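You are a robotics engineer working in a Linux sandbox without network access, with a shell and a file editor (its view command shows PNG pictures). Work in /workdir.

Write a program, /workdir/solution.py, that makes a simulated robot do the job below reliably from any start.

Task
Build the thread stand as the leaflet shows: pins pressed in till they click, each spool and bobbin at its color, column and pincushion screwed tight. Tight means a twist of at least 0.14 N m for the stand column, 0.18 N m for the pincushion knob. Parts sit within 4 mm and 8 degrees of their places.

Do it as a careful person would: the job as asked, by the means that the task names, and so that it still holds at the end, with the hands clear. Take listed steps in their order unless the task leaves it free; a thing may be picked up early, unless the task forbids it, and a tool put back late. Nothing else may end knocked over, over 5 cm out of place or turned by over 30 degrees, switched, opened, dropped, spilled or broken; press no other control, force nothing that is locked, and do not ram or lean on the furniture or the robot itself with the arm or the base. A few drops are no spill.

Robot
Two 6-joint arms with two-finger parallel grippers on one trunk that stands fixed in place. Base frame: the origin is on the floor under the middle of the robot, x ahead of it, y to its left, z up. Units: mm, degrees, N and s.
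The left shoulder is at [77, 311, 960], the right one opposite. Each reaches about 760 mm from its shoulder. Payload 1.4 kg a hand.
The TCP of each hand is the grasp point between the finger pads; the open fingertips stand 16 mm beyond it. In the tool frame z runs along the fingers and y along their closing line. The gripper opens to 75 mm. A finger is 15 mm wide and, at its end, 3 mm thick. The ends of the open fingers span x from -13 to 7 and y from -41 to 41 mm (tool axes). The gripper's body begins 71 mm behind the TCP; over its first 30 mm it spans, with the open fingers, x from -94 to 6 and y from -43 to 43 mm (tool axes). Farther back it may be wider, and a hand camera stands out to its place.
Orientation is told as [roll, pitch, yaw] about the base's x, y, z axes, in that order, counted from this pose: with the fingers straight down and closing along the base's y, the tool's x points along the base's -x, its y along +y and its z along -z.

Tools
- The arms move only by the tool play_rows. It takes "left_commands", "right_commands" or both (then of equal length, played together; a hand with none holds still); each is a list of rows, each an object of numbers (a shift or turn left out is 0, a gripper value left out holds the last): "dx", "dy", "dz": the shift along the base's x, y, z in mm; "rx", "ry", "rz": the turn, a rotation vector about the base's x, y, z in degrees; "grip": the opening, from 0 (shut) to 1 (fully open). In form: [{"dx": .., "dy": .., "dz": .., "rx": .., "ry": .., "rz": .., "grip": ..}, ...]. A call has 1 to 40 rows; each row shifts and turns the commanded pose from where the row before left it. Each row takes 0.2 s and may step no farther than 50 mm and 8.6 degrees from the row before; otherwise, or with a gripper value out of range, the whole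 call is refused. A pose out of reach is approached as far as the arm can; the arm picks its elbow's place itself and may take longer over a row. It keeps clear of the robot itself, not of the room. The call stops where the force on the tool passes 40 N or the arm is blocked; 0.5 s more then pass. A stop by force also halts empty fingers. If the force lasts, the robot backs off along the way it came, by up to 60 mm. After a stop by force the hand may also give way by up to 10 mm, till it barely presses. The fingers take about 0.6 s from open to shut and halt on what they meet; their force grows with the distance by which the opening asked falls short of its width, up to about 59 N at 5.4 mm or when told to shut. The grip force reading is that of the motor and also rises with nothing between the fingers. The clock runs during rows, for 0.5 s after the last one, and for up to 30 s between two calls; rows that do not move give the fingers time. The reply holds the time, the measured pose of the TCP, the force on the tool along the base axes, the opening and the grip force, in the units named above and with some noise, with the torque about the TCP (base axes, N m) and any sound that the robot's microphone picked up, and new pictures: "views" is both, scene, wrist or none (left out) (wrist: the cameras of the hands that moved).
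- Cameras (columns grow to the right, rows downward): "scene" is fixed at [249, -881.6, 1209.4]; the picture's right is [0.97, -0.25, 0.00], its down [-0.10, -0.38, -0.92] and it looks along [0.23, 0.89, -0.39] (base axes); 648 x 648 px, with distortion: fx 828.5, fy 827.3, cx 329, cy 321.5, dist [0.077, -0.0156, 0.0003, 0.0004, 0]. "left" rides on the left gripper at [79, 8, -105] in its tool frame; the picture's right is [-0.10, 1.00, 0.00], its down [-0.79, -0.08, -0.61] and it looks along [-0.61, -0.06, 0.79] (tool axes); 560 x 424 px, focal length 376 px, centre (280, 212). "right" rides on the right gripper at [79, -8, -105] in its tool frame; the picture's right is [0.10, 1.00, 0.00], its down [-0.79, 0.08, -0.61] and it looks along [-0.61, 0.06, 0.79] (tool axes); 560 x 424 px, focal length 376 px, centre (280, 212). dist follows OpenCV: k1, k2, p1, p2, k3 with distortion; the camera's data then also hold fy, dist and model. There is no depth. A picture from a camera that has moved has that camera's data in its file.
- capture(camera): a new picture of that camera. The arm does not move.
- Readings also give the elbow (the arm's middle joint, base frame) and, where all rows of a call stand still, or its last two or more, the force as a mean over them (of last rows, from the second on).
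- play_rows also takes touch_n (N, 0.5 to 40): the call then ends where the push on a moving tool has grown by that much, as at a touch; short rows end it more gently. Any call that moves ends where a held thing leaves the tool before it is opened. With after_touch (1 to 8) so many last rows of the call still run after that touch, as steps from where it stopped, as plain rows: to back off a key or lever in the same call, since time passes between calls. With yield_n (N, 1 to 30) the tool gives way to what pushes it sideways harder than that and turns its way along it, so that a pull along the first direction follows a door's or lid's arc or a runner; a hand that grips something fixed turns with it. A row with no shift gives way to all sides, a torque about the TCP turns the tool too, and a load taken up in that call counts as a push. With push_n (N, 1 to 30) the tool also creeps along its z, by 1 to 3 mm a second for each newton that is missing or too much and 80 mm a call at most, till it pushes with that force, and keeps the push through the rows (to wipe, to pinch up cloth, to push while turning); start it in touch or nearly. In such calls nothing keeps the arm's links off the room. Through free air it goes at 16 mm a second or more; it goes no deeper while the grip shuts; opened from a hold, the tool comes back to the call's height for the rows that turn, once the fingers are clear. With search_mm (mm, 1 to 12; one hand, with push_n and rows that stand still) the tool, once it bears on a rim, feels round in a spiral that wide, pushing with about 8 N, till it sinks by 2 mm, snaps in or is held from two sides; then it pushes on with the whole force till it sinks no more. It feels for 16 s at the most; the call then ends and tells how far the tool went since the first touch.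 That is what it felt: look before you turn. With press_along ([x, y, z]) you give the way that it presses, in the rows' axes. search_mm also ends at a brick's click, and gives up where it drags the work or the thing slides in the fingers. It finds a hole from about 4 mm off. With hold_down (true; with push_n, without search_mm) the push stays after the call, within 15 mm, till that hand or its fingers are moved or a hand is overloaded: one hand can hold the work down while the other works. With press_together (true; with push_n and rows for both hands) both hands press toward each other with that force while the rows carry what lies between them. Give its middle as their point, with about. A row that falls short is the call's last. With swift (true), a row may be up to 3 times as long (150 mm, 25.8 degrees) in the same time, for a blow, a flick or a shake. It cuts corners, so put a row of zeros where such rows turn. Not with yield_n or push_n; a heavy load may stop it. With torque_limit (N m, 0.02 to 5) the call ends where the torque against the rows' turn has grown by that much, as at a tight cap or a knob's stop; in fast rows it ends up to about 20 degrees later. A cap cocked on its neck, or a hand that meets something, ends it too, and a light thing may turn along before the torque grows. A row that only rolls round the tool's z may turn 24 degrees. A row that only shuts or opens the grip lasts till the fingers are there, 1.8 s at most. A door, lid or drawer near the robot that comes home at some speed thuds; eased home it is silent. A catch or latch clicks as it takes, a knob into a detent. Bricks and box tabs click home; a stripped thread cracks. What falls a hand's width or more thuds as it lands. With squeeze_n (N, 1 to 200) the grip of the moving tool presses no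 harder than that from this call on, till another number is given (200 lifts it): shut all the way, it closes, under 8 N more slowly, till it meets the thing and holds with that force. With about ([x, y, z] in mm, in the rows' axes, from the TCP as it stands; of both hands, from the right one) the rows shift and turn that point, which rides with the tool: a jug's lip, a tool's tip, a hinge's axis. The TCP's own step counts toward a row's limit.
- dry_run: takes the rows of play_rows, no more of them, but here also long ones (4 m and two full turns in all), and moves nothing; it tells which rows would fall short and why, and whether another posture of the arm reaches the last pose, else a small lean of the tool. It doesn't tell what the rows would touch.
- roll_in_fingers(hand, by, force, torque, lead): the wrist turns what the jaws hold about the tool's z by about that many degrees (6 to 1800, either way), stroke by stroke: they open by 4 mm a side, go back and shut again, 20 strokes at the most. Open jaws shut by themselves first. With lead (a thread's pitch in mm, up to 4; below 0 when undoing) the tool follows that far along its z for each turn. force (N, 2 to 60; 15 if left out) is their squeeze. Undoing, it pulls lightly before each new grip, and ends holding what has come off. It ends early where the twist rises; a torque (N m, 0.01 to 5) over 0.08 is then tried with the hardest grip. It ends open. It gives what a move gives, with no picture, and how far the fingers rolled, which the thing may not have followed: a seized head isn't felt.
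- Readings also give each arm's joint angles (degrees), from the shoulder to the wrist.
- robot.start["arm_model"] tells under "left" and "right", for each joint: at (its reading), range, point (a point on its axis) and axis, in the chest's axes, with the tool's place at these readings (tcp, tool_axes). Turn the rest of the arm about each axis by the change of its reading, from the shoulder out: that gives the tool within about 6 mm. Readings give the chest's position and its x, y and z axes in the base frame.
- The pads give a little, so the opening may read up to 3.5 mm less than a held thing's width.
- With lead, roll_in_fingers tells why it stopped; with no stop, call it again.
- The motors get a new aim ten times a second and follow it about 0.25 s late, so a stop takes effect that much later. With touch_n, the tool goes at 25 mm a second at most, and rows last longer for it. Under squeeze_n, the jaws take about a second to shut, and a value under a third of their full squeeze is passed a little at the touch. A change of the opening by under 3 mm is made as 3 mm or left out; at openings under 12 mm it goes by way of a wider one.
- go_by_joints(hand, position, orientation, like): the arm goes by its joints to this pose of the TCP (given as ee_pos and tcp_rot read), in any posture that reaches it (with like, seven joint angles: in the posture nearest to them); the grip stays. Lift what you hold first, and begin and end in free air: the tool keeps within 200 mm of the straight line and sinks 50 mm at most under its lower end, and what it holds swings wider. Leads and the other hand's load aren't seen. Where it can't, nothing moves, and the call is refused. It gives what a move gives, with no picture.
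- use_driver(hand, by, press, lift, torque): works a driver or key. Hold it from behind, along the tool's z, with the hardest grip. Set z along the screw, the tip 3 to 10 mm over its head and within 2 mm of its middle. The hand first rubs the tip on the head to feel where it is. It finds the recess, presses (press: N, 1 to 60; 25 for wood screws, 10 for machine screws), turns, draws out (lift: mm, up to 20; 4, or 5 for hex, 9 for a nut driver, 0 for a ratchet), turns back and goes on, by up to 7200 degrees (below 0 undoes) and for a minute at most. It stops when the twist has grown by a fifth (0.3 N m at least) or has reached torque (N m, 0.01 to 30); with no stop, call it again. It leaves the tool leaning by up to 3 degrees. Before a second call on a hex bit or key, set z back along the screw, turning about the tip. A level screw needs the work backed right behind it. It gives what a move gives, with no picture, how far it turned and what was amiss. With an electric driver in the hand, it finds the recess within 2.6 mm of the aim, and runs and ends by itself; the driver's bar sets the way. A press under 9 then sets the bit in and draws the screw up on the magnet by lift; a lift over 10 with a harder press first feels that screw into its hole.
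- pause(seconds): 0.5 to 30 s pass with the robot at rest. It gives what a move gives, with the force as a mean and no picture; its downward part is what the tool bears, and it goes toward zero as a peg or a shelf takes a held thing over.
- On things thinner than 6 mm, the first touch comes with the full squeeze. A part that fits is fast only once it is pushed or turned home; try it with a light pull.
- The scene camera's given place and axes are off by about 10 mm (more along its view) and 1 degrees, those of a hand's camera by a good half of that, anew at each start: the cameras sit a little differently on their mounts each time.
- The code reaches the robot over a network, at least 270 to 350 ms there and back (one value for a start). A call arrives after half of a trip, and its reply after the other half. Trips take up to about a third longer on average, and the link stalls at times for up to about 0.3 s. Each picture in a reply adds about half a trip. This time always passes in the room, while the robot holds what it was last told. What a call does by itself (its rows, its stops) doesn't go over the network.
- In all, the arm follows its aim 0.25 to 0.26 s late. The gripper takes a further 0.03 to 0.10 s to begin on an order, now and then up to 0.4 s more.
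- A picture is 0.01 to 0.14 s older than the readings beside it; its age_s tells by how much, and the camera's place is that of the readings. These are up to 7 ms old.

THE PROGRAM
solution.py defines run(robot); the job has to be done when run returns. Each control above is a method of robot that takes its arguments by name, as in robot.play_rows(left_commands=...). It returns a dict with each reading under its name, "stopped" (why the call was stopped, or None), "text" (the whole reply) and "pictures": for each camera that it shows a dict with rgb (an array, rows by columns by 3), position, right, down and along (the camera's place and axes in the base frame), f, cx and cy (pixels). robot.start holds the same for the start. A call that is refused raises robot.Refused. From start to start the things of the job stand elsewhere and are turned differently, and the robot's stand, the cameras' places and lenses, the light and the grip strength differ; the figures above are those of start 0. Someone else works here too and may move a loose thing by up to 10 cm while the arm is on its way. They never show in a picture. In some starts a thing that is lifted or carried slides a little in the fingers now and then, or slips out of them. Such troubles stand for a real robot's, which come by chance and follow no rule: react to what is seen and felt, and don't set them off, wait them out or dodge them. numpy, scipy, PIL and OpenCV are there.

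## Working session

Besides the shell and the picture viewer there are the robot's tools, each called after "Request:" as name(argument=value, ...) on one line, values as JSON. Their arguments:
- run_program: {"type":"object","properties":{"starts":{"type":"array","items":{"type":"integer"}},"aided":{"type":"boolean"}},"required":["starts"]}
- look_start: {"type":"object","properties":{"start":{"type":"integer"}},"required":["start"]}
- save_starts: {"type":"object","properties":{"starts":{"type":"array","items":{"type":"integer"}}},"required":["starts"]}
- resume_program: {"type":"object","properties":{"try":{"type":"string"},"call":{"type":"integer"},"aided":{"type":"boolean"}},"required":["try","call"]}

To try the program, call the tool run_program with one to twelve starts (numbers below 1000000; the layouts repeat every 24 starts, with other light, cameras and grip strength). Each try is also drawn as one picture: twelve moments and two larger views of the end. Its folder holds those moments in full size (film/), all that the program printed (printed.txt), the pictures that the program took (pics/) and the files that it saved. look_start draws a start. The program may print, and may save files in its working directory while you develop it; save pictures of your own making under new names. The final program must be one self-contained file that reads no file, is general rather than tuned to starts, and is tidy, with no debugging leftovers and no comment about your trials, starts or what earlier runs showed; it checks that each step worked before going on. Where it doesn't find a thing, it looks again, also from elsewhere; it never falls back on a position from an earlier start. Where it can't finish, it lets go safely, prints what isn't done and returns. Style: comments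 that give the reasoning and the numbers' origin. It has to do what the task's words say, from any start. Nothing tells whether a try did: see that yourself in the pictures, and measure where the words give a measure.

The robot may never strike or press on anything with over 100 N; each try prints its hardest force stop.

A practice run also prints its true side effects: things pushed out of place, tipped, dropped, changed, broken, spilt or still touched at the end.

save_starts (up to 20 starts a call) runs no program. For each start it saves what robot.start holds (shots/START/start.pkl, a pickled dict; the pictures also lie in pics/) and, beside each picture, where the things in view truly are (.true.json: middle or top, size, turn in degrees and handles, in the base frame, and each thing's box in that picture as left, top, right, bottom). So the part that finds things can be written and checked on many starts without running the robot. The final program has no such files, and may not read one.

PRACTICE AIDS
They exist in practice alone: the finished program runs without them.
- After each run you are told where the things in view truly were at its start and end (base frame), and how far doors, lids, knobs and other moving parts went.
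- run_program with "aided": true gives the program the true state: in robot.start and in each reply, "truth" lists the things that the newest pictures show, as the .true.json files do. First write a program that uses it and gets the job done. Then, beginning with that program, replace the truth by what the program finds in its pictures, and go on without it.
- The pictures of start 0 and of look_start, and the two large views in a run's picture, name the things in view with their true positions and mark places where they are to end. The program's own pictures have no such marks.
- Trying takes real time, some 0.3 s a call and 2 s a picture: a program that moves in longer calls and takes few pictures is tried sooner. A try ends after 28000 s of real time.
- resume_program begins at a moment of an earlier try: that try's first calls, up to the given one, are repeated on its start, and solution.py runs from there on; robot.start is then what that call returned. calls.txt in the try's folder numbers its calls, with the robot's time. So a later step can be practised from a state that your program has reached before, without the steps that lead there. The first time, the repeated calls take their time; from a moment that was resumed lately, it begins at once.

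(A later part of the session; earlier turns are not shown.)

```bash
cd /workdir; cat src/85_handle.py
```

```text
# ---------------------------------------------------------------------------
# Handling: picking up, carrying, setting down
# ---------------------------------------------------------------------------

# The fingers' squeeze (N; 200 lifts the limit). Plastic parts need little, while the
# smooth thimble would swing between the pads.
SQUEEZES, LIGHT_SQUEEZE = {PIN: 200, COLUMN: 200, CUSHION: 200, STUD: 200, THIMBLE: 35}, 18
# How far a picture may shift (mm) and turn (degrees) a held part from where it was gripped: across the
# camera's sight, sideways and along it. A pin is too thin to show its distance or its lean along the
# sight, and the thimble mirrors the fingers, so these are left as they were picked up.
FREEDOMS = {PIN: ((1, 0.5, 0.05), (1, 0.1, 1)), THIMBLE: ((1, 0.05, 0.05), (0.1, 0.1, 0.1))}
USUAL_FREEDOM = ((1.2, 0.6, 1), (2, 2, 2))


def hand_for(held, R, target, rise=0.0):
    """The pose, turned as little as can be from R, that brings a held part to a target."""
    R = swing(R @ held.axis, target.axis) @ R
    return target.p + rise * UP - R @ held.p, R


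class Hands(Eyes):
    def __init__(self, robot):
        super().__init__(robot)
        # The grasp in use, how the part sat in it when that was last known well, and whether by touch.
        self.grasp, self.gripped, self.felt = None, None, False
        # Where the hand last found nothing to pick up.
        self.missed = None

    def hover(self, arm, p, R, point, gap=6, within=0.7, tries=10):
        """Bring a point of the hand a gap short of a pose, on the way that the shoulder alone
        would take it down. Returns whether the hand had to move."""
        slopes = jacobian(arm.q)
        down = unit(slopes[:3, 1] + cross(slopes[3:, 1], R @ point))
        p = p + gap * down / down[2]
        off = arm.settle(p, R, within, point, loose=down, tries=0)
        if off < 1.25 * within:
            return False
        if off > 3:
            arm.line(p, R, 25, free=False)
        arm.settle(p, R, within, point, loose=down, tries=tries)
        return True

    def reach(self, hold, thing, views=()):
        """Lower the open fingers round a thing, checking on the way that it is still there."""
        arm, grasp = hold.arm, hold.grasp
        arm.grip(grasp.opening)
        views = [view for view in views if view.arm is arm]
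        views.append(self.go(arm, arm.joints_for(*grasp.hand(hold.thing, hold.rise))))
        spun = hold.thing
        for rise in (7, 0):
            if self.refit(spun, views[-1:]).support > 0.35:
                spun = self.refit(spun, views)
            # A thing that was missed before and then found in the same place is only hard to see from here.
            elif self.missed is None or apart(self.missed, thing.p) > 4:
                self.missed = thing.p.copy()
                raise Trouble(f"the {thing.shape.name} is not where it was")
            if rise:
                arm.line(*grasp.hand(spun, rise), 50, views="wrist")
                views.append(arm.view())
        if thing.shape is PIN and abs(thing.axis[2]) < 0.5:
            # A lying pin is caught only by fingers that touch the ground.
            self.hover(arm, *grasp.hand(spun), grasp.pad, within=1.4)
            arm.sink(10, 1.5)
        else:
            arm.line(*grasp.hand(spun), 20)
            arm.settle(*grasp.hand(spun), within=1.6, point=grasp.pad, tries=6)
        return spun

    def close(self, arm, grasp, shape):
        arm.grip(0, squeeze_n=SQUEEZES.get(shape, LIGHT_SQUEEZE))
        # The pads give by up to 3.5 mm.
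        if not max(grasp.width - 4.5, 0.8) < arm.opening < grasp.width + 2.5:
            arm.grip(grasp.opening)
            raise Trouble(f"the fingers did not close on the {shape.name}")

    def pick(self, hold, thing, views):
        arm, grasp = hold.arm, hold.grasp
        self.planner.failed.append(grasp.hand(hold.thing))
        spun = self.reach(hold, thing, views)
        held = spun.relative(*arm.pose())
        self.close(arm, grasp, thing.shape)
        self.planner.failed, self.missed = [], None
        # Closing centres the part between the pads and squares it with them.
        planned = grasp.part(thing.shape)
        held.p[1] = planned.p[1]
        held.R = swing(held.axis, held.axis * [1, 0, 1]) @ held.R
        arm.held, self.gripped, self.grasp, self.felt = held, held, grasp, False
        self.table.take(thing)
        p, R = arm.pose()
        arm.line(p + hold.rise * UP, R, 35, free=False, views="wrist")
        self.sight_held(arm.view(), carried=True)

    def has_dropped(self, arm):
        return arm.opening < max(self.grasp.width - 6, 0.8)

    def sight_held(self, view, carried=False):
        """Bring the held part's pose in the tool frame up to date with a picture, and return it.

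        One picture tells little of its distance, so that stays near what was known before.
        After a carry, or if it fits badly, it may have slid down or tipped.
        """
        arm, (p, R) = view.arm, view.tool
        guess, pivot = self.gripped.carried(p, R), p + R @ self.grasp.pad
        if self.has_dropped(arm):
            raise Trouble(f"the {guess.shape.name} has slipped out of the fingers")
        shifts, turns = FREEDOMS.get(guess.shape, USUAL_FREEDOM)
        sight = unit(guess.at(0) - view.eye)
        upward = unit(cross(R[:, 1], sight))
        frame = np.c_[upward, cross(sight, upward), sight]

        def fitted(thing, start=None):
            if self.felt:
                return fit(thing, [view], (*shifts[:2], 0.05), turns, (6, 4, 3, 2), frame, pivot=thing.at(0), start=start)
            return fit(thing, [view], shifts, turns, (6, 4, 3, 2), frame, pivot=pivot, start=start)

        def slid(thing):
            """The thing slid to where its foot's outline fits clearly better, if there is such a place."""
            outline, slides = thing.outline(view), np.outer(np.arange(-28, 21) / 2, UP)
            foot = (outline[0] - thing.at(0)) @ thing.axis < 4
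            scores = view.match([column[foot] for column in outline],
                                view.project(thing.at(0) + slides) - view.project(thing.at(0))).sum(0) / max(foot.sum(), 1)
            clearly = scores.max() > max(0.35, scores[26:31].max() + 0.2)
            return thing.carried(slides[scores.argmax()], np.eye(3)) if clearly else thing

        seen = steady = fitted(guess, arm.held.carried(p, R))
        if carried and (lower := slid(steady)) is not steady:
            seen = max(fitted(lower), steady, key=lambda thing: thing.support - 0.05 * (thing is steady))
        if seen.support < (0.35 if guess.shape in FREEDOMS else 0.5):
            # It swings freely about the line between the pads, and rocks a little across it.
            tipped = [slid(guess.relative(pivot, np.eye(3)).carried(pivot, turn(R @ [rock, tilt, 0] * DEG)))
                      for tilt in range(-42, 43, 6) for rock in (-6, -3, 0, 3, 6)]
            tipped.sort(key=lambda thing: -view.agreement(thing.outline(view)))
            seen = max([seen, *map(fitted, tipped[:8])], key=lambda thing: thing.support + 0.15 * (thing is seen))
        if seen.support > 0.3:
            arm.held = seen.relative(p, R)
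            if seen is not steady:
                self.gripped, self.felt = arm.held, False
        elif carried and steady.in_sight > 12:
            raise Trouble(f"the {guess.shape.name} does not show between the fingers")
        return arm.held

    def carry(self, hold):
        """Bring the held part over its destination. Returns the hand's turn there and its picture."""
        arm = hold.arm
        planned = self.grasp.part(arm.held.shape)
        if norm(arm.held.p - planned.p) > 4 or angle(arm.held.axis, planned.axis) > 4 * DEG:
            hold = self.planner.hold(arm, self.grasp.as_seen(arm.held), hold.thing, hold.rise)
            if hold is None:
                raise Trouble(f"the {arm.held.shape.name} sits too badly in the fingers")
        p, R = hand_for(arm.held, hold.grasp.hand(hold.thing)[1], hold.thing, hold.rise)
        return hold, R, self.go(arm, arm.joints_for(p, R, spare=3 * DEG))

    def let_go(self, arm, rise):
        arm.relax()
        arm.grip(self.grasp.opening)
        arm.held = None
        self.withdraw(arm, rise)

    def withdraw(self, arm, rise):
        """Go straight up as far as the arm reaches, and the rest by the shoulder."""
        (p, R), straight = arm.pose(), rise
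        while straight > 5 and arm.joints_for(p + straight * UP, R, spare=3 * DEG) is None:
            straight -= 5
        if straight > 5:
            arm.line(p + straight * UP, R, 50, views="wrist")
        if straight < rise:
            arm.rise(rise - straight)

    def put(self, hold):
        """Set the held part down on bare ground."""
        arm, bare = hold.arm, self.table.bare
        # Something may have been moved there, so the place is not tried again unless this goes well.
        self.table.bare = bare & (cells_from(hold.thing.p) > 45)
        hold, R, view = self.carry(hold)
        # A part that the picture does not show is still set down, by what was known of it.
        with contextlib.suppress(Trouble):
            self.sight_held(view, carried=True)
        held, rest = arm.held, hold.thing
        if self.has_dropped(arm):
            raise Trouble(f"the {held.shape.name} has slipped out of the fingers")
        arm.line(*hand_for(held, R, rest, 5), 35, free=False)
        arm.sink(held.carried(*arm.pose()).p[2] - rest.p[2] + 1.5, 2.5)
        left = held.carried(*arm.pose())
        # Less than this may be the part's own slide in the fingers.
        if left.p[2] > rest.p[2] + 15:
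            raise Trouble(f"something is in the way of the {held.shape.name}")
        self.table.bare = bare
        # A part that leans on its rim rights itself.
        self.table.loose.append(left if left.axis[2] < 0.7 else resting(left.shape, left.at(0), self.table.grounds(left.p)[-1]))
        self.let_go(arm, hold.rise)

    def put_aside(self, arm):
        """Set the held part down in any way that the grasp allows. A pin that is stood up will topple."""
        grasp, thing = self.grasp.as_seen(arm.held), arm.held.carried(*arm.pose())
        tilts = (90 * DEG, 0) if thing.shape is PIN else (0, 90 * DEG)
        for tilt, place in itertools.product((*tilts, angle(thing.axis, UP)), self.planner.free_places(arm, thing, 8)):
            holds = [self.planner.hold(arm, grasp, resting(thing.shape, place, place[2], tilt, bearing * DEG))
                     for bearing in range(0, 360 if tilt else 1, 45)]
            if any(holds):
                self.grasp = grasp
                return self.put(min(filter(None, holds), key=lambda hold: hold.cost))
        raise Trouble(f"there is no room to set the {thing.shape.name} down")

    def recover(self):
        """After trouble: get the hands clear, and find out where things are."""
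        for arm in self.arms:
            if arm.held and self.has_dropped(arm):
                self.table.mislay(arm.held.shape, arm.pose()[0])
                arm.held = None
            for _ in range(4):
                if self.planner.leeway(arm, arm.q, arm.opening, arm.held) < 10:
                    (self.let_go if self.grasp and not arm.held else self.withdraw)(arm, 30)
        if self.base_lost:
            self.find_base()
```

```bash
cd /workdir; cat src/30_arm.py
```

```text
# ---------------------------------------------------------------------------
# The arms
# ---------------------------------------------------------------------------

# What lies between an arm's readings and its true pose, with the value that is
# expected and its spread. The task tells of some mm and 2 to 6 degrees in all,
# and of about 5 mm and 0.6 degrees for the camera's mount.
OFFSETS, BACKLASH, SAG = slice(0, 6), slice(6, 12), slice(12, 15)
FOOT_SHIFT, FOOT_TURN, LENS_SHIFT, LENS_TURN = (slice(i, i + 3) for i in (15, 18, 21, 24))
ERROR_MEAN = np.r_[np.zeros(6), np.array([-.15, -.06, -.02, -.04, -.11, -.1, .45, -.5, .2]) * DEG,
                   np.zeros(12)]
ERROR_SPREAD = np.r_[np.array([2, 2, 2, 4, 4, 4] + [.06] * 6 + [.3] * 3) * DEG,
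                     [12] * 3, [.7 * DEG] * 3, [6] * 3, [.6 * DEG] * 3]
# A joint sticks till its command leads it by about this much, backward and forward.
FRICTION_LEAD = np.array([[-.45, -1.9, -1.1, -.8, -.8, -.8], [.45, 1.4, .7, .8, .8, .8]]) * DEG
# N mm for each radian that a command leads beyond that, from pressing on the table.
STIFFNESS = np.array([80, 80, 80, 20, 10, 10]) * 1000.0
# How far each joint moves the fingers (mm per radian), roughly.
LEVERS = np.array([500, 520, 400, 230, 170, 60.0])
# How far (mm) a nudge of each joint may miss: the elbow and the wrist's pitch start with a jerk.
JERKS = np.array([0.25, 0.2, 1.5, 0.6, 0.45, 0.2])
ROW_KEYS = ("dx", "dy", "dz", "rx", "ry", "rz")


def gravity_levers(q):
    """How far out the weight hangs from shoulder, elbow and wrist, about 1 at full reach."""
    fore = q[1] + q[2] - math.pi / 2
    level = math.cos(fore + q[3])
    elbow = FOREARM * math.cos(fore) + FOREARM_RISE * math.sin(fore) + WRIST * level
    wrist = (WRIST + 130 * math.cos(q[4])) * level
    return np.array([(UPPER_ARM * math.sin(q[1]) + elbow) / 400, elbow / 400, wrist / 200])


class Arm:
    """One arm. Poses are true ones, as far as `errors` has been calibrated."""

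    def __init__(self, robot, side):
        self.robot, self.side = robot, side
        self.sign = 1 if side == "left" else -1
        self.root = np.array([60.0, 300.0 * self.sign, 960.0])
        self.mount = camera_mount(self.sign)
        self.errors = ERROR_MEAN.copy()
        self.lead, self.effort = FRICTION_LEAD.copy(), np.full((2, 6), 0.85)
        # `held` is the part between the fingers, in the tool frame.
        self.white, self.held, self.clicked = None, None, False
        self.read(robot.start)
        self.command = self.motors.copy()

    # -- Readings and poses

    def read(self, reply):
        """The joints are worked out from the TCP's reading, which has finer steps than theirs."""
        roll, pitch, yaw = np.array(reply[self.side + "_tcp_rot"]) * DEG
        R = rot_z(yaw) @ rot_y(pitch) @ rot_x(roll) @ FINGERS_DOWN
        self.motors = inverse(self.root, np.array(reply[self.side + "_ee_pos"]), R)
        self.opening = reply[self.side + "_gripper_width"]
        self.reply = reply
        self.clicked |= "snap" in str(reply.get("heard"))

    @property
    def going(self):
        """Which way each motor presses on its link, from -1 to 1."""
        return np.tanh((self.command - self.motors) / (0.15 * DEG))

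    @property
    def q(self):
        """The links' angles: they trail the motors by their backlash."""
        return self.motors + self.errors[BACKLASH] * self.going

    def pose_at(self, q, errors=None):
        e = self.errors if errors is None else errors
        true = q + e[OFFSETS]
        true[1:4] += e[SAG] * gravity_levers(true)
        p, R = forward(np.zeros(3), true)
        foot = turn(e[FOOT_TURN])
        return self.root + e[FOOT_SHIFT] + foot @ p, foot @ R

    def pose(self):
        return self.pose_at(self.q)

    def lens(self, errors=None):
        """The camera's pose in the tool frame."""
        e = self.errors if errors is None else errors
        return self.mount[0] + e[LENS_SHIFT], turn(e[LENS_TURN]) @ self.mount[1]

    def joints_for(self, p, R, spare=0.0):
        """Link angles for a true pose, or None if they pass the planning range by more than `spare`."""
        e = self.errors
        foot = turn(-e[FOOT_TURN])
        q = inverse(np.zeros(3), foot @ (p - self.root - e[FOOT_SHIFT]), foot @ R)
        if q is None:
            return None
        q[1:4] -= e[SAG] * gravity_levers(q)
        q -= e[OFFSETS]
        return q if (q > JOINT_LOW - spare).all() and (q < JOINT_HIGH + spare).all() else None

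    # -- Moves

    def send(self, commands, **options):
        """Play joint commands as rows, split where a row would pass 50 mm or 8.6 degrees."""
        rows, last = [], self.command
        p, R = forward(self.root, last)
        for command in commands:
            p1, R1 = forward(self.root, command)
            parts = int(max(norm(p1 - p) / 45, norm(turn_of(R1 @ R.T)) / (7.8 * DEG))) + 1
            for part in range(1, parts + 1):
                between = last + (command - last) * part / parts
                p1, R1 = forward(self.root, between)
                step = np.r_[p1 - p, turn_of(R1 @ R.T) / DEG]
                rows.append((dict(zip(ROW_KEYS, step.tolist())), between))
                p, R = p1, R1
            last = command
        for first in range(0, len(rows), 40):
            chunk = rows[first:first + 40]
            self.read(self.robot.play_rows(**{self.side + "_commands": [r for r, _ in chunk]}, **options))
            self.command = chunk[-1][1]
            short = [value for key, value in self.reply.items() if "out of reach" in key]
            if self.reply["stopped"] or short:
                why = self.reply["stopped"] or short[0]
                self.take_hold()
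                raise Trouble(f"the {self.side} arm was stopped: {why}")

    def take_hold(self):
        """After a stop the commanded pose is unknown, so it is set anew where the arm is."""
        self.command = self.motors
        self.read(self.robot.go_by_joints(hand=self.side, position=self.reply[self.side + "_ee_pos"],
                                          orientation=self.reply[self.side + "_tcp_rot"]))

    def follow(self, goals, slack=0.6, free=True, **options):
        """Pass through link angles, a row each, with every joint led by its friction.

        A joint that is within `slack` mm of its goal is left standing. In free air
        the lead that each joint ends with is kept for the next move.
        """
        at, command, commands = self.q, self.command, []
        going, moved = np.zeros(6), np.zeros(6)
        for goal in goals:
            off = goal - at
            moving = (abs(off) * LEVERS > slack) | (off * going > 0)
            moved = np.where(moving & (off * going < 0), 0, moved) + off * moving
            going = np.where(moving, np.sign(off), going)
            at = np.where(moving, goal, at)
            lead = np.where(going > 0, self.lead[1], self.lead[0]) - self.errors[BACKLASH] * going
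            command = np.where(moving, goal + lead, command)
            commands.append(command)
        self.send(commands + [command], **options)
        if free:
            lead = self.command - self.motors
            for j in np.flatnonzero(abs(moved) > 0.5 * DEG):
                k = int(going[j] > 0)
                self.lead[k, j] += 0.4 * np.clip(lead[j] - self.lead[k, j], -0.6 * DEG, 0.6 * DEG)

    def line(self, p, R, speed, **options):
        """Go straight to a pose."""
        here, turned = self.pose()
        swung = turn_of(R @ turned.T)
        shares = np.linspace(0, 1, int(norm(p - here) / 15 + norm(swung) / 0.15) + 2)[1:]
        goals = [self.joints_for(here + (p - here) * s, turn(swung * s) @ turned, spare=4 * DEG) for s in shares]
        if any(goal is None for goal in goals):
            raise Trouble(f"the {self.side} arm cannot go straight there")
        self.follow(paced([self.q] + goals, speed), **options)

    def press_lead(self, q, force):
        """How far the command has to lead for the hand to press with a force."""
        return jacobian(q)[:3].T @ force / STIFFNESS

    def relax(self):
        """Stop pressing: bring the command back within the joints' friction."""
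        middle = self.lead.mean(0)
        lead = np.clip(self.command - self.motors, *(middle + 0.6 * (self.lead - middle)))
        self.send([(self.command + self.motors + lead) / 2, self.motors + lead])

    def sink(self, way, force):
        """Lower the hand `way` mm, or till it bears on something with about that force.

        The shoulder does it alone, since it starts with hardly a jerk. Its friction may be
        a degree more than was learnt, so it gets up to three more shoves to break loose,
        and one more once it has moved.
        """
        lever = -jacobian(self.q)[2, 1]
        goal, most = self.pose()[0][2] - way, force * lever / STIFFNESS[1]
        lead, shoves = self.lead[1, 1], 3
        for _ in range(14):
            height, command = self.pose()[0][2], self.command.copy()
            if height < goal + 0.7:
                return
            step = min((height - goal) / lever, most)
            command[1] = self.motors[1] + lead + step
            self.send([command - [0, step * share, 0, 0, 0, 0] for share in (0.7, 0.35, 0, 0)])
            if height - self.pose()[0][2] > 0.6:
                shoves = min(shoves, 1)
            elif lead - self.lead[1, 1] + step > most - 0.2 * DEG and (shoves := shoves - 1) < 0:
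                return
            else:
                lead += 0.4 * DEG

    def rise(self, way):
        """Lift the hand by the shoulder alone, which takes a part off a rim without dragging it."""
        step = np.eye(6)[1] * way / jacobian(self.q)[2, 1]
        self.follow([self.q + step * share for share in (0.2, 0.6, 1)], free=False)

    def view(self):
        """The picture that came with the last reply, or else a new one."""
        if self.side not in self.reply["pictures"]:
            self.send([self.command], views="wrist")
        return View(self, self.reply["pictures"][self.side])

    def grip(self, opening, **options):
        row = {"grip": float(np.clip(opening / FULL_OPENING, 0, 1))}
        self.read(self.robot.play_rows(**{self.side + "_commands": [row]}, **options))

    def settle(self, p, R, within, point, loose=None, tries=8):
        """Nudge the joints till a point of the hand (tool frame) is that near its place.

        Joints break loose with a jerk, so as few as will do are moved; each nudge starts
        gently and grows only while its joint stays stuck. A lean of 4 degrees, a spin of 8
        and a miss of 6 mm along the direction `loose` each count as one millimetre.
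        """
        weights = np.diag([1, 1, 1, 14, 14, 7.0])
        if loose is not None:
            weights[:3, :3] -= 5 / 6 * np.outer(loose, loose)
        middle, half = self.lead.mean(0), np.ptp(self.lead, axis=0) / 2
        self.effort += 0.2 * (0.85 - self.effort) * (tries > 0)
        for attempt in range(tries + 1):
            q, (here, turned) = self.q, self.pose()
            miss = weights @ np.r_[p + R @ point - here - turned @ point, turn_of(R @ turned.T)]
            if (off := max(norm(miss[:3]), norm(miss[3:]))) < within or attempt == tries:
                return off
            slopes = jacobian(q)
            slopes[:3] += np.cross(slopes[3:].T, turned @ point).T
            step = sparse_step(weights @ slopes, miss)
            needed, side = step != 0, ((step > 0).astype(int), np.arange(6))
            way = np.where(needed, np.sign(step), np.sign(self.command - self.motors - middle))
            command = q + middle + way * (half * np.where(needed, self.effort[side], 0.4) - self.errors[BACKLASH])
            self.send([command + 0.8 * step] * 2)
            share = (self.q - q) / np.where(needed, step, 1)
            change = np.where(share < 0.35, 0.15, -0.12 * np.clip(share - 1.2, 0, 3))
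            self.effort[side] = np.clip(self.effort[side] + needed * change, 0.2, 1.8)


def sparse_step(slopes, miss):
    """The turn of up to four joints that is likely to leave least of a miss."""
    options = []
    for joints in (list(chosen) for count in range(1, 5) for chosen in itertools.combinations(range(6), count)):
        # A joint goes about a third more or less than it is asked to.
        rows = np.vstack([slopes[:, joints], np.diag(np.linalg.norm(slopes[:, joints], axis=0) / 3)])
        wanted, step = np.r_[miss, np.zeros(len(joints))], np.zeros(6)
        step[joints] = np.linalg.lstsq(rows, wanted, rcond=None)[0]
        options.append((norm(rows @ step[joints] - wanted) ** 2 + norm(JERKS[joints]) ** 2, step))
    return min(options, key=lambda option: option[0])[1]


def paced(corners, speed):
    """Rows along a line of joint angles, at up to `speed` mm a second, easing in and out."""
    corners = np.array(corners)
    poses = [forward(np.zeros(3), q) for q in corners]
    # A turn counts as the way of a point 250 mm off its axis.
    ways = [max(norm(b[0] - a[0]), 250 * norm(turn_of(b[1] @ a[1].T)), 200 * abs(step).max(), 1e-6)
            for a, b, step in zip(poses, poses[1:], np.diff(corners, axis=0))]
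    along = np.r_[0, np.cumsum(ways)]
    row = 0.2 * speed
    count = 1
    while True:
        ease = np.minimum(0.35 * np.arange(1, count + 1), 0.12 * np.arange(count, 0, -1) ** 1.5)
        steps = np.minimum(row, ease * max(row, 20))
        if steps.sum() >= along[-1]:
            break
        count += 1
    marks = np.cumsum(steps) * along[-1] / steps.sum()
    return list(np.array([np.interp(marks, along, joint) for joint in corners.T]).T)
```

```bash
cd /workdir; cat src/80_look.py; cat src/40_view.py
```

```text
# ---------------------------------------------------------------------------
# Looking
# ---------------------------------------------------------------------------

# Poses of the left hand (x, y, z, azimuth, tilt), mirrored for the right one. They pass well
# over the tallest loose part, and together they see that half of the table from all sides.
HOME = (270, 440, 975, 0, 0)
OVERVIEWS = [(280, 400, 980, -30, 15), (400, 400, 920, 60, 15), (400, 300, 980, 60, 15),
             (340, 300, 980, 30, 15), (460, 200, 920, -30, 15), (280, 200, 980, 30, 15),
             (280, 100, 980, 30, 15), (230, 100, 980, 0, 15)]
# The order of the search: what is easily told comes first and is not mistaken for the rest.
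PARTS = [DISH, COLUMN, CUSHION, *SPOOLS.values(), *BOBBINS.values(), *[PIN] * len(COLOURS), THIMBLE]


def posture(arm, x, y, z, azimuth, tilt):
    return arm.joints_for(np.array([x, y * arm.sign, z], float),
                          tool_rotation(azimuth * arm.sign * DEG, tilt * DEG), spare=4 * DEG)


class Eyes:
    """Moves the hands' cameras about and keeps the table's model true."""

    def __init__(self, robot):
        self.arms = [Arm(robot, side) for side in ("left", "right")]
        self.table = self.planner = None
        self.base_lost = False

    # -- Getting about. One arm works at a time, and the other waits at home.

    def travel(self, arm, goal, **options):
        if goal is None:
            raise Trouble(f"the {arm.side} arm does not reach that far")
        way = self.planner.way(arm, goal, arm.held) if self.planner else [arm.q, goal]
        arm.follow(paced(way, 170 if arm.held else 250), **options)

    def park(self, arm):
        if abs(arm.q - posture(arm, *HOME)).max() > 6 * DEG:
            self.travel(arm, posture(arm, *HOME))

    def go(self, arm, goal):
        """Bring an arm to a posture and return what it sees from there."""
        for other in self.arms:
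            if other is not arm:
                self.park(other)
        self.travel(arm, goal, views="wrist")
        return arm.view()

    def nearest_arm(self, place):
        return min(self.arms, key=lambda arm: apart(arm.root, place))

    def look_at(self, arm, target, count, nearest=170):
        views = []
        for _ in range(count):
            views.append(self.go(arm, self.planner.viewpoint(arm, target, views, nearest)))
        return views

    def overview(self, arm):
        goals = [posture(arm, *pose) for pose in OVERVIEWS]
        return [self.go(arm, goal) for goal in goals
                if goal is not None and (not self.planner or self.planner.leeway(arm, goal, arm.opening) > 22)]

    # -- The first survey

    def survey(self):
        """Calibrate the arms on the base, then map the table and the parts on it."""
        calibration, views = Calibration(self.arms), []
        self.table = self.planner = None
        for arm in self.arms:
            self.park(arm)
        for arm in self.arms:
            arm.grip(FULL_OPENING)
            seen = self.overview(arm)
            calibration.add_fingers(seen)
            views += seen
        calibration.solve()
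        for view in views:
            view.place()
            calibration.add(view)
        for arm in self.arms * 3:
            if sum(view.arm is arm for view, *_ in calibration.sightings) < 6 or len(views) < 28:
                calibration.solve()
                views += self.circle_base(arm, calibration, views)
        # A sound fit leaves less than the noise that was allowed for.
        if len(calibration.sightings) < 10 or calibration.solve() > 2.5:
            raise Trouble("the arms could not be calibrated on the base")
        for view in views:
            view.place()
        self.table = Table(calibration.base, views)
        self.planner = Planner(self.arms, self.table)
        self.list_parts(views)
        # The pins are too thin to be sure of from afar, and the hands are to work between them.
        pins = [thing.p for thing in self.table.loose if thing.shape is PIN]
        if pins:
            rack = np.median(pins, axis=0)
            self.list_parts(views + self.look_at(self.nearest_arm(rack), rack, 3, 270))

    def list_parts(self, views):
        self.table.loose = []
        for shape in dict.fromkeys(PARTS):
            count = PARTS.count(shape)
            self.table.loose += self.table.candidates(shape, views, count + 5, undisturbed=True)[:count]

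    def circle_base(self, arm, calibration, views):
        """Six looks at the base in postures as unlike as can be, which tells the joints' errors apart."""
        rough = calibration.base or next(filter(None, map(spot_base, views)), None)
        if rough is None:
            raise Trouble("the base is nowhere to be seen")
        target, options = at_height(rough.p, BASE_TOP), []
        for distances in aims(arm, target, range(260, 460, 30), range(-45, 46, 15), (0, 15, 30, 45),
                              (-45, -20, 0, 20, 45)):
            options += [(q, eye) for q, eye in distances if min(arm.pose_at(q)[0][2], eye[2] - 10) > 905][:1]
        used = [view.motors for view in views if view.arm is arm and norm(view.eye - target) < 470] + [arm.q]
        goals, seen = [], []
        for _ in range(min(6, len(options))):
            goals.append(max(options, key=lambda option: min(norm(option[0] - q) for q in used + goals)
                             / norm(option[1] - target))[0])
        while goals:
            seen.append(self.go(arm, goals.pop(int(np.argmin([norm(q - arm.q) for q in goals])))))
            calibration.add(seen[-1])
        return seen

    # -- Keeping track of the base and the parts

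    def sight_base(self, view):
        """The base's pose as this very picture shows it, which the table's model then follows."""
        base, others = self.table.base, list(self.table.loose)
        if view.arm.held:
            others.append(view.arm.held.carried(*view.tool))
        others = [thing for thing in others if apart(thing.p, base.p) < 200]

        def fitted(guess):
            return fit(guess, [view], (4, 4, 1.5), (0.4, 0.4, 5), (6, 4, 3, 2), others=others)

        seen = fitted(search(base, [view], (7, 7), others=others))
        # Turned by sixths, it differs only in its colours.
        sixths = [Thing(base.shape, seen.p, rot_z(yaw * DEG) @ seen.R) for yaw in range(0, 360, 60)]
        likeliest = max(sixths, key=lambda thing: view.agreement(thing.outline(view, others)))
        tried = [likeliest] * (likeliest is not sixths[0])
        if seen.support < 0.55:
            # It has been turned or moved.
            anywhere = [search(Thing(base.shape, rough.p, rot_z(yaw * DEG)), [view], (22, 22), others=others)
                        for rough in filter(None, (base, spot_base(view))) for yaw in range(0, 360, 8)]
            tried += sorted(anywhere, key=lambda thing: -thing.evidence)[:4]
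        # It takes a good sight of the discs to tell that, which shows some 70 points of its outline.
        seen = max([seen] + [thing for thing in map(fitted, tried) if thing.evidence > 70], key=merit)
        # Where it was expected, a small piece of it will do.
        self.base_lost = seen.support < 0.38 or seen.evidence < (20 if apart(seen.p, base.p) < 8 else 40)
        if self.base_lost:
            raise Trouble("the base is not where it was")
        self.table.base = Thing(base.shape, at_height(seen.p, base.p[2]), rot_z(math.atan2(*seen.R[1::-1, 0])))
        return seen

    def find_base(self):
        for arm, nearest in itertools.product(sorted(self.arms, key=lambda arm: not arm.held), (280, 380)):
            try:
                return self.sight_base(self.look_at(arm, at_height(self.table.base.p, BASE_TOP), 1, nearest)[0])
            except Trouble:
                continue
        raise Trouble("the base was lost from sight")

    def refit(self, thing, views):
        """A resting part after new looks at it; its support tells whether it is still there."""
        others = [other for other in self.table.things() if apart(other.p, thing.p) < 200
                  and (other.shape is not thing.shape or apart(other.p, thing.p) > 4)]
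        start = search(thing, views, (6, 6), others=others)
        return fit(thing, views, (3, 3, 1), (0.7, 0.7, 4), others=others, start=start)

    def inspect(self, guess):
        """Look at a supposed part from two sides. Returns it, or None, and the pictures."""
        table, shape = self.table, guess.shape
        if guess not in table.loose:
            table.loose.append(guess)
        views = self.look_at(self.nearest_arm(guess.p), guess.p, 2)
        table.loose.remove(guess)
        for index, neighbour in enumerate(table.loose):
            if apart(neighbour.p, guess.p) < 120 and (seen := self.refit(neighbour, views)).support > 0.55:
                table.loose[index] = seen if seen.evidence > 25 else neighbour
        thing = table.recognise(shape, {tilt for tilts, *_ in SIGNS[shape] for tilt in tilts}, guess.p, views)
        if thing is None or thing.support < least_support(thing) or thing.evidence < 25:
            return None, views
        # A part that nearly stands or lies flat on the ground does so exactly.
        tilt = angle(thing.axis, UP)
        flat = min(np.array(FLAT_TILTS.get(shape, (0, 90, 180))) * DEG, key=lambda flat: abs(flat - tilt))
        if (off := abs(tilt - flat)) < 12 * DEG:
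            flat = 0.0 if shape.reversible and flat > 100 * DEG else flat
            rests = [resting(shape, thing.p, ground, flat, math.atan2(*thing.axis[1::-1]))
                     for ground in table.grounds(thing.p, shape, flat)]
            rest = min(rests, key=lambda rest: abs(rest.p[2] - thing.p[2]))
            seen = self.refit(rest, views)
            if abs(rest.p[2] - thing.p[2]) < 6 and (off < 6 * DEG or seen.support > 0.85 * thing.support):
                thing = seen
        if not table.plausible(thing):
            return None, views
        table.loose.append(thing)
        return thing, views

    def find(self, shape):
        """A loose part of a shape and close pictures of it. If it is not where it was, the
        search goes round that place and then over the whole table."""
        known = sorted((thing for thing in self.table.loose if thing.shape is shape),
                       key=lambda thing: apart(thing.p, self.table.base.p))

        def guesses():
            for thing in known + [self.table.base]:
                yield from [thing] * (thing.shape is shape)
                yield from self.table.candidates(shape, self.look_at(self.nearest_arm(thing.p), thing.p, 4, 270))[:2]
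            views = [view for arm in self.arms for view in self.overview(arm)]
            yield from self.table.candidates(shape, views, 10)[:5]

        for guess in guesses():
            thing, views = self.inspect(guess)
            if thing:
                return thing, views
        raise Trouble(f"the {shape.name} is nowhere to be seen")


# ---------------------------------------------------------------------------
# Pictures
# ---------------------------------------------------------------------------

# Labels of pixels. ROUGH marks outlines instead: those that are known only to a millimetre.
(RED, YELLOW, GREEN, BLUE, PURPLE, TEAL, PINK,
 WOOD, BOARD, BRASS, PALE, DARK, GREY_SPOT, WARM_SPOT, HIDDEN, ROUGH) = (1 << i for i in range(16))
# Hue (degrees), saturation and brightness of each material, with the table as white.
MATERIALS = {RED: (350, 16, .5, 1, .12, 9), YELLOW: (41, 62, .5, 1, .2, 9),
             GREEN: (85, 155, .28, 1, .1, 9), BLUE: (205, 238, .36, 1, .1, 9),
             PURPLE: (252, 310, .28, 1, .1, 9), TEAL: (160, 200, .2, 1, .1, 9),
             PINK: (322, 354, .3, .72, .15, 9), WOOD: (20, 36, .38, .8, .18, 9),
             BOARD: (30, 44, .2, .47, .4, 9), BRASS: (28, 60, .56, 1, .1, 9),
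             PALE: (0, 360, 0, .2, .35, 9), DARK: (0, 360, 0, 1, 0, .33)}


class View:
    """A picture from a hand camera, with the arm's readings when it was taken."""

    def __init__(self, arm, picture):
        self.arm, self.opening = arm, arm.opening
        self.motors, self.going = arm.motors, arm.going
        self.f, self.centre = picture["f"], np.array([picture["cx"], picture["cy"]]) - 0.5
        self.image = self.balanced(picture["rgb"])
        hue, saturation, value = cv2.split(cv2.cvtColor(cv2.GaussianBlur(self.image, (0, 0), 0.7),
                                                        cv2.COLOR_RGB2HSV))
        self.labels = np.zeros(hue.shape, np.uint16)
        for bit, (h0, h1, s0, s1, v0, v1) in MATERIALS.items():
            in_hue = (hue >= h0) & (hue <= h1) if h0 < h1 else (hue >= h0) | (hue <= h1)
            self.labels[in_hue & (saturation >= s0) & (saturation <= s1) & (value >= v0) & (value <= v1)] |= bit
        self.mark_spots(hue, saturation, value)
        self.bars = self.edge_maps()
        self.place()

    def mark_spots(self, hue, saturation, value):
        """Bare metal has no steady colour, but it stands out from what is round it."""
        small = np.clip(self.image[::2, ::2] * 170, 0, 255).astype(np.uint8)
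        contrast = self.image - cv2.resize(cv2.medianBlur(small, 25), hue.shape[::-1]) / np.float32(170)
        grey = ((saturation < 0.12) & (value > 0.6)).astype(np.float32)
        table = (cv2.blur(grey * value, (61, 61)) + 0.05) / (cv2.blur(grey, (61, 61)) + 0.05)
        unlike_table = (abs(value - table) > 0.13) | (saturation > 0.1)
        self.labels[(abs(contrast).max(2) > 0.11) & (saturation < 0.25) & unlike_table] |= GREY_SPOT
        self.labels[(contrast[..., 2] < -0.12) & (saturation > 0.35) & (hue > 25) & (hue < 60)] |= WARM_SPOT

    def edge_maps(self):
        """How clearly an edge runs through each pixel (0 to 255), for 8 directions of its normal."""
        soft = cv2.GaussianBlur(self.image, (0, 0), 0.9)
        x, y = cv2.Sobel(soft, -1, 1, 0) / 8, cv2.Sobel(soft, -1, 0, 1) / 8
        plain, slanted = (x * x - y * y).sum(2), 2 * (x * y).sum(2)
        slopes = np.sqrt(np.maximum([plain * math.cos(a) + slanted * math.sin(a)
                                     for a in np.arange(8) * math.pi / 4], 0))
        # The grain of a picture gives slopes of up to about 0.008.
        slopes = np.maximum(slopes - 0.008, 0)
        return (255 * slopes / (slopes + 0.025)).astype(np.uint8)

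    def balanced(self, rgb):
        """Scale the channels so that the table, which is bright and nearly grey, is 1."""
        some = rgb[::4, ::4].reshape(-1, 3).astype(np.float32) + 1
        some = some[some[:, 1] > 0.55 * np.percentile(some[:, 1], 90)]
        red, blue = np.log(some[:, [0, 2]] / some[:, 1:2]).T
        grey = some[(abs(red) < 0.2) & (blue > -0.27) & (blue < 0.25)]
        if len(grey) > 1200 or self.arm.white is None:
            self.arm.white = np.median(grey if len(grey) else some, axis=0)
        return rgb.astype(np.float32) / self.arm.white

    def camera(self, errors):
        """The tool's and the camera's poses under a calibration."""
        p, R = self.arm.pose_at(self.motors + errors[BACKLASH] * self.going, errors)
        shift, axes = self.arm.lens(errors)
        return (p, R), (p + R @ shift, R @ axes)

    def place(self):
        """Take up the arm's present calibration, and blank out the hand and the border."""
        self.tool, (self.eye, self.axes) = self.camera(self.arm.errors)
        p, R = self.tool
        hand = np.zeros(self.labels.shape, np.uint8)
        pieces = [np.vstack([finger_corners(cut, self.opening, side) for cut in pair])
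                  for side in (-1, 1) for pair in zip(FINGER_CUTS, FINGER_CUTS[1:])]
        x, z = CARRIAGE_EDGE
        pieces.append(np.array([(x, y, depth) for y in (-80, 80) for depth in (z, -110)]))
        for piece in pieces:
            hull = cv2.convexHull(self.project(p + piece @ R.T).round().astype(np.int32))
            cv2.fillConvexPoly(hand, hull, 1)
        hand[[0, -1]] = hand[:, [0, -1]] = 1
        self.labels &= HIDDEN - 1
        self.labels[cv2.dilate(hand, np.ones((5, 5), np.uint8)) > 0] |= HIDDEN

    def project(self, points):
        local = (points - self.eye) @ self.axes
        return local[..., :2] / np.maximum(local[..., 2:], 1.0) * self.f + self.centre

    def labels_at(self, pixels):
        rows, columns = self.labels.shape
        return self.labels[np.clip(pixels[..., 1] + 0.5, 0, rows - 1).astype(int),
                           np.clip(pixels[..., 0] + 0.5, 0, columns - 1).astype(int)]

    def trace(self, outline):
        """An outline's pixels and outward normals.

        An outline holds points, their tangents, a way into the material on one side,
        that material, and the one on the other side (0: any other).
        """
        points, tangents, inward = outline[:3]
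        pixels = self.project(points)
        along = self.project(points + 0.1 * tangents) - pixels
        normals = along[:, ::-1] * [1, -1] / (np.hypot(*along.T)[:, None] + 1e-9)
        normals[((self.project(points + 0.1 * inward) - pixels) * normals).sum(1) > 0] *= -1
        return pixels, normals

    def match(self, outline, shifts):
        """For each shift in pixels, how well each point of an outline agrees with the picture.

        An edge with the right material inside counts up to 1, a bare spot -0.25, and
        a point out of sight nothing.
        """
        pixels, normals = self.trace(outline)
        rows, columns = self.labels.shape
        spots = pixels[:, None] + shifts
        u, v = np.clip(spots + 0.5, 0, [columns - 1, rows - 1]).astype(int).transpose(2, 0, 1)
        direction = np.round(np.arctan2(normals[:, 1], normals[:, 0]) * 8 / math.pi).astype(int) % 8
        inner = self.labels_at(spots - 2 * normals[:, None]) & outline[3][:, None] > 0
        agreement = self.bars[direction[:, None], v, u] * np.where(inner, 1.25, 0.4) / 255 - 0.25
        return np.where(self.labels[v, u] & HIDDEN, 0, agreement)

    def agreement(self, outline):
        return self.match(outline, np.zeros((1, 2))).sum()

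    def edges(self, outline, reach):
        """Look for each point of an outline along its normal, up to `reach` pixels off.

        Returns which points are in sight, how sure each find is (0 to 1), the normals
        and the pixels found.
        """
        inner, outer = outline[3:]
        pixels, normals = self.trace(outline)
        # Half-pixel steps; 6 more at each end for telling the materials.
        offsets = np.arange(-2 * reach - 6, 2 * reach + 7) / 2
        lines = (pixels[:, None] + normals[:, None] * offsets[:, None]).astype(np.float32)
        # Three lines side by side even out the grain.
        aside = (normals[:, None, ::-1] * [1.2, -1.2]).astype(np.float32)
        colours = sum(cv2.remap(self.image, lines + k * aside, None, cv2.INTER_LINEAR, borderMode=cv2.BORDER_REPLICATE)
                      for k in (-1, 0, 1)) / 3
        labels = self.labels_at(lines)
        count = len(offsets) - 12

        def share(mask, *shifts):
            return sum(mask[:, 6 + s:6 + s + count].astype(np.float32) for s in shifts) / len(shifts)

        is_inner = (labels & inner[:, None]) > 0
        is_outer = np.where(outer[:, None] > 0, (labels & outer[:, None]) > 0, ~is_inner)
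        hidden = (labels & HIDDEN) > 0
        slope = np.zeros(labels.shape, np.float32)
        slope[:, 1:-1] = np.sqrt(((colours[:, 2:] - colours[:, :-2]) ** 2).sum(2))
        peaks = np.zeros_like(hidden)
        peaks[:, 1:-1] = (slope[:, 1:-1] >= slope[:, 2:]) & (slope[:, 1:-1] > slope[:, :-2])
        sure = share(peaks, 0) * np.clip(share(slope, 0) / 0.035 - 0.5, 0, 1) * (share(hidden, -2, 0, 2) == 0)
        sure *= 0.3 + 0.7 * share(is_inner, -3, -4, -6)
        merit = sure * np.sqrt(share(slope, 0)) * (0.4 + 0.6 * share(is_outer, 3, 4, 6))
        best = (merit * (1 - 0.5 * (offsets[6:-6] / reach) ** 2)).argmax(1)
        index = np.arange(len(pixels))
        # The edge lies at the middle of the slope's hump.
        near = best[:, None] + np.arange(3, 10)
        hump = np.maximum(slope[index[:, None], near] - 0.55 * slope[index, best + 6][:, None], 0) + 1e-9
        found_at = (hump * offsets[near]).sum(1) / hump.sum(1)
        in_sight = ~hidden[:, len(offsets) // 2]
        return in_sight, in_sight * sure[index, best], normals, pixels + normals * found_at[:, None]
```

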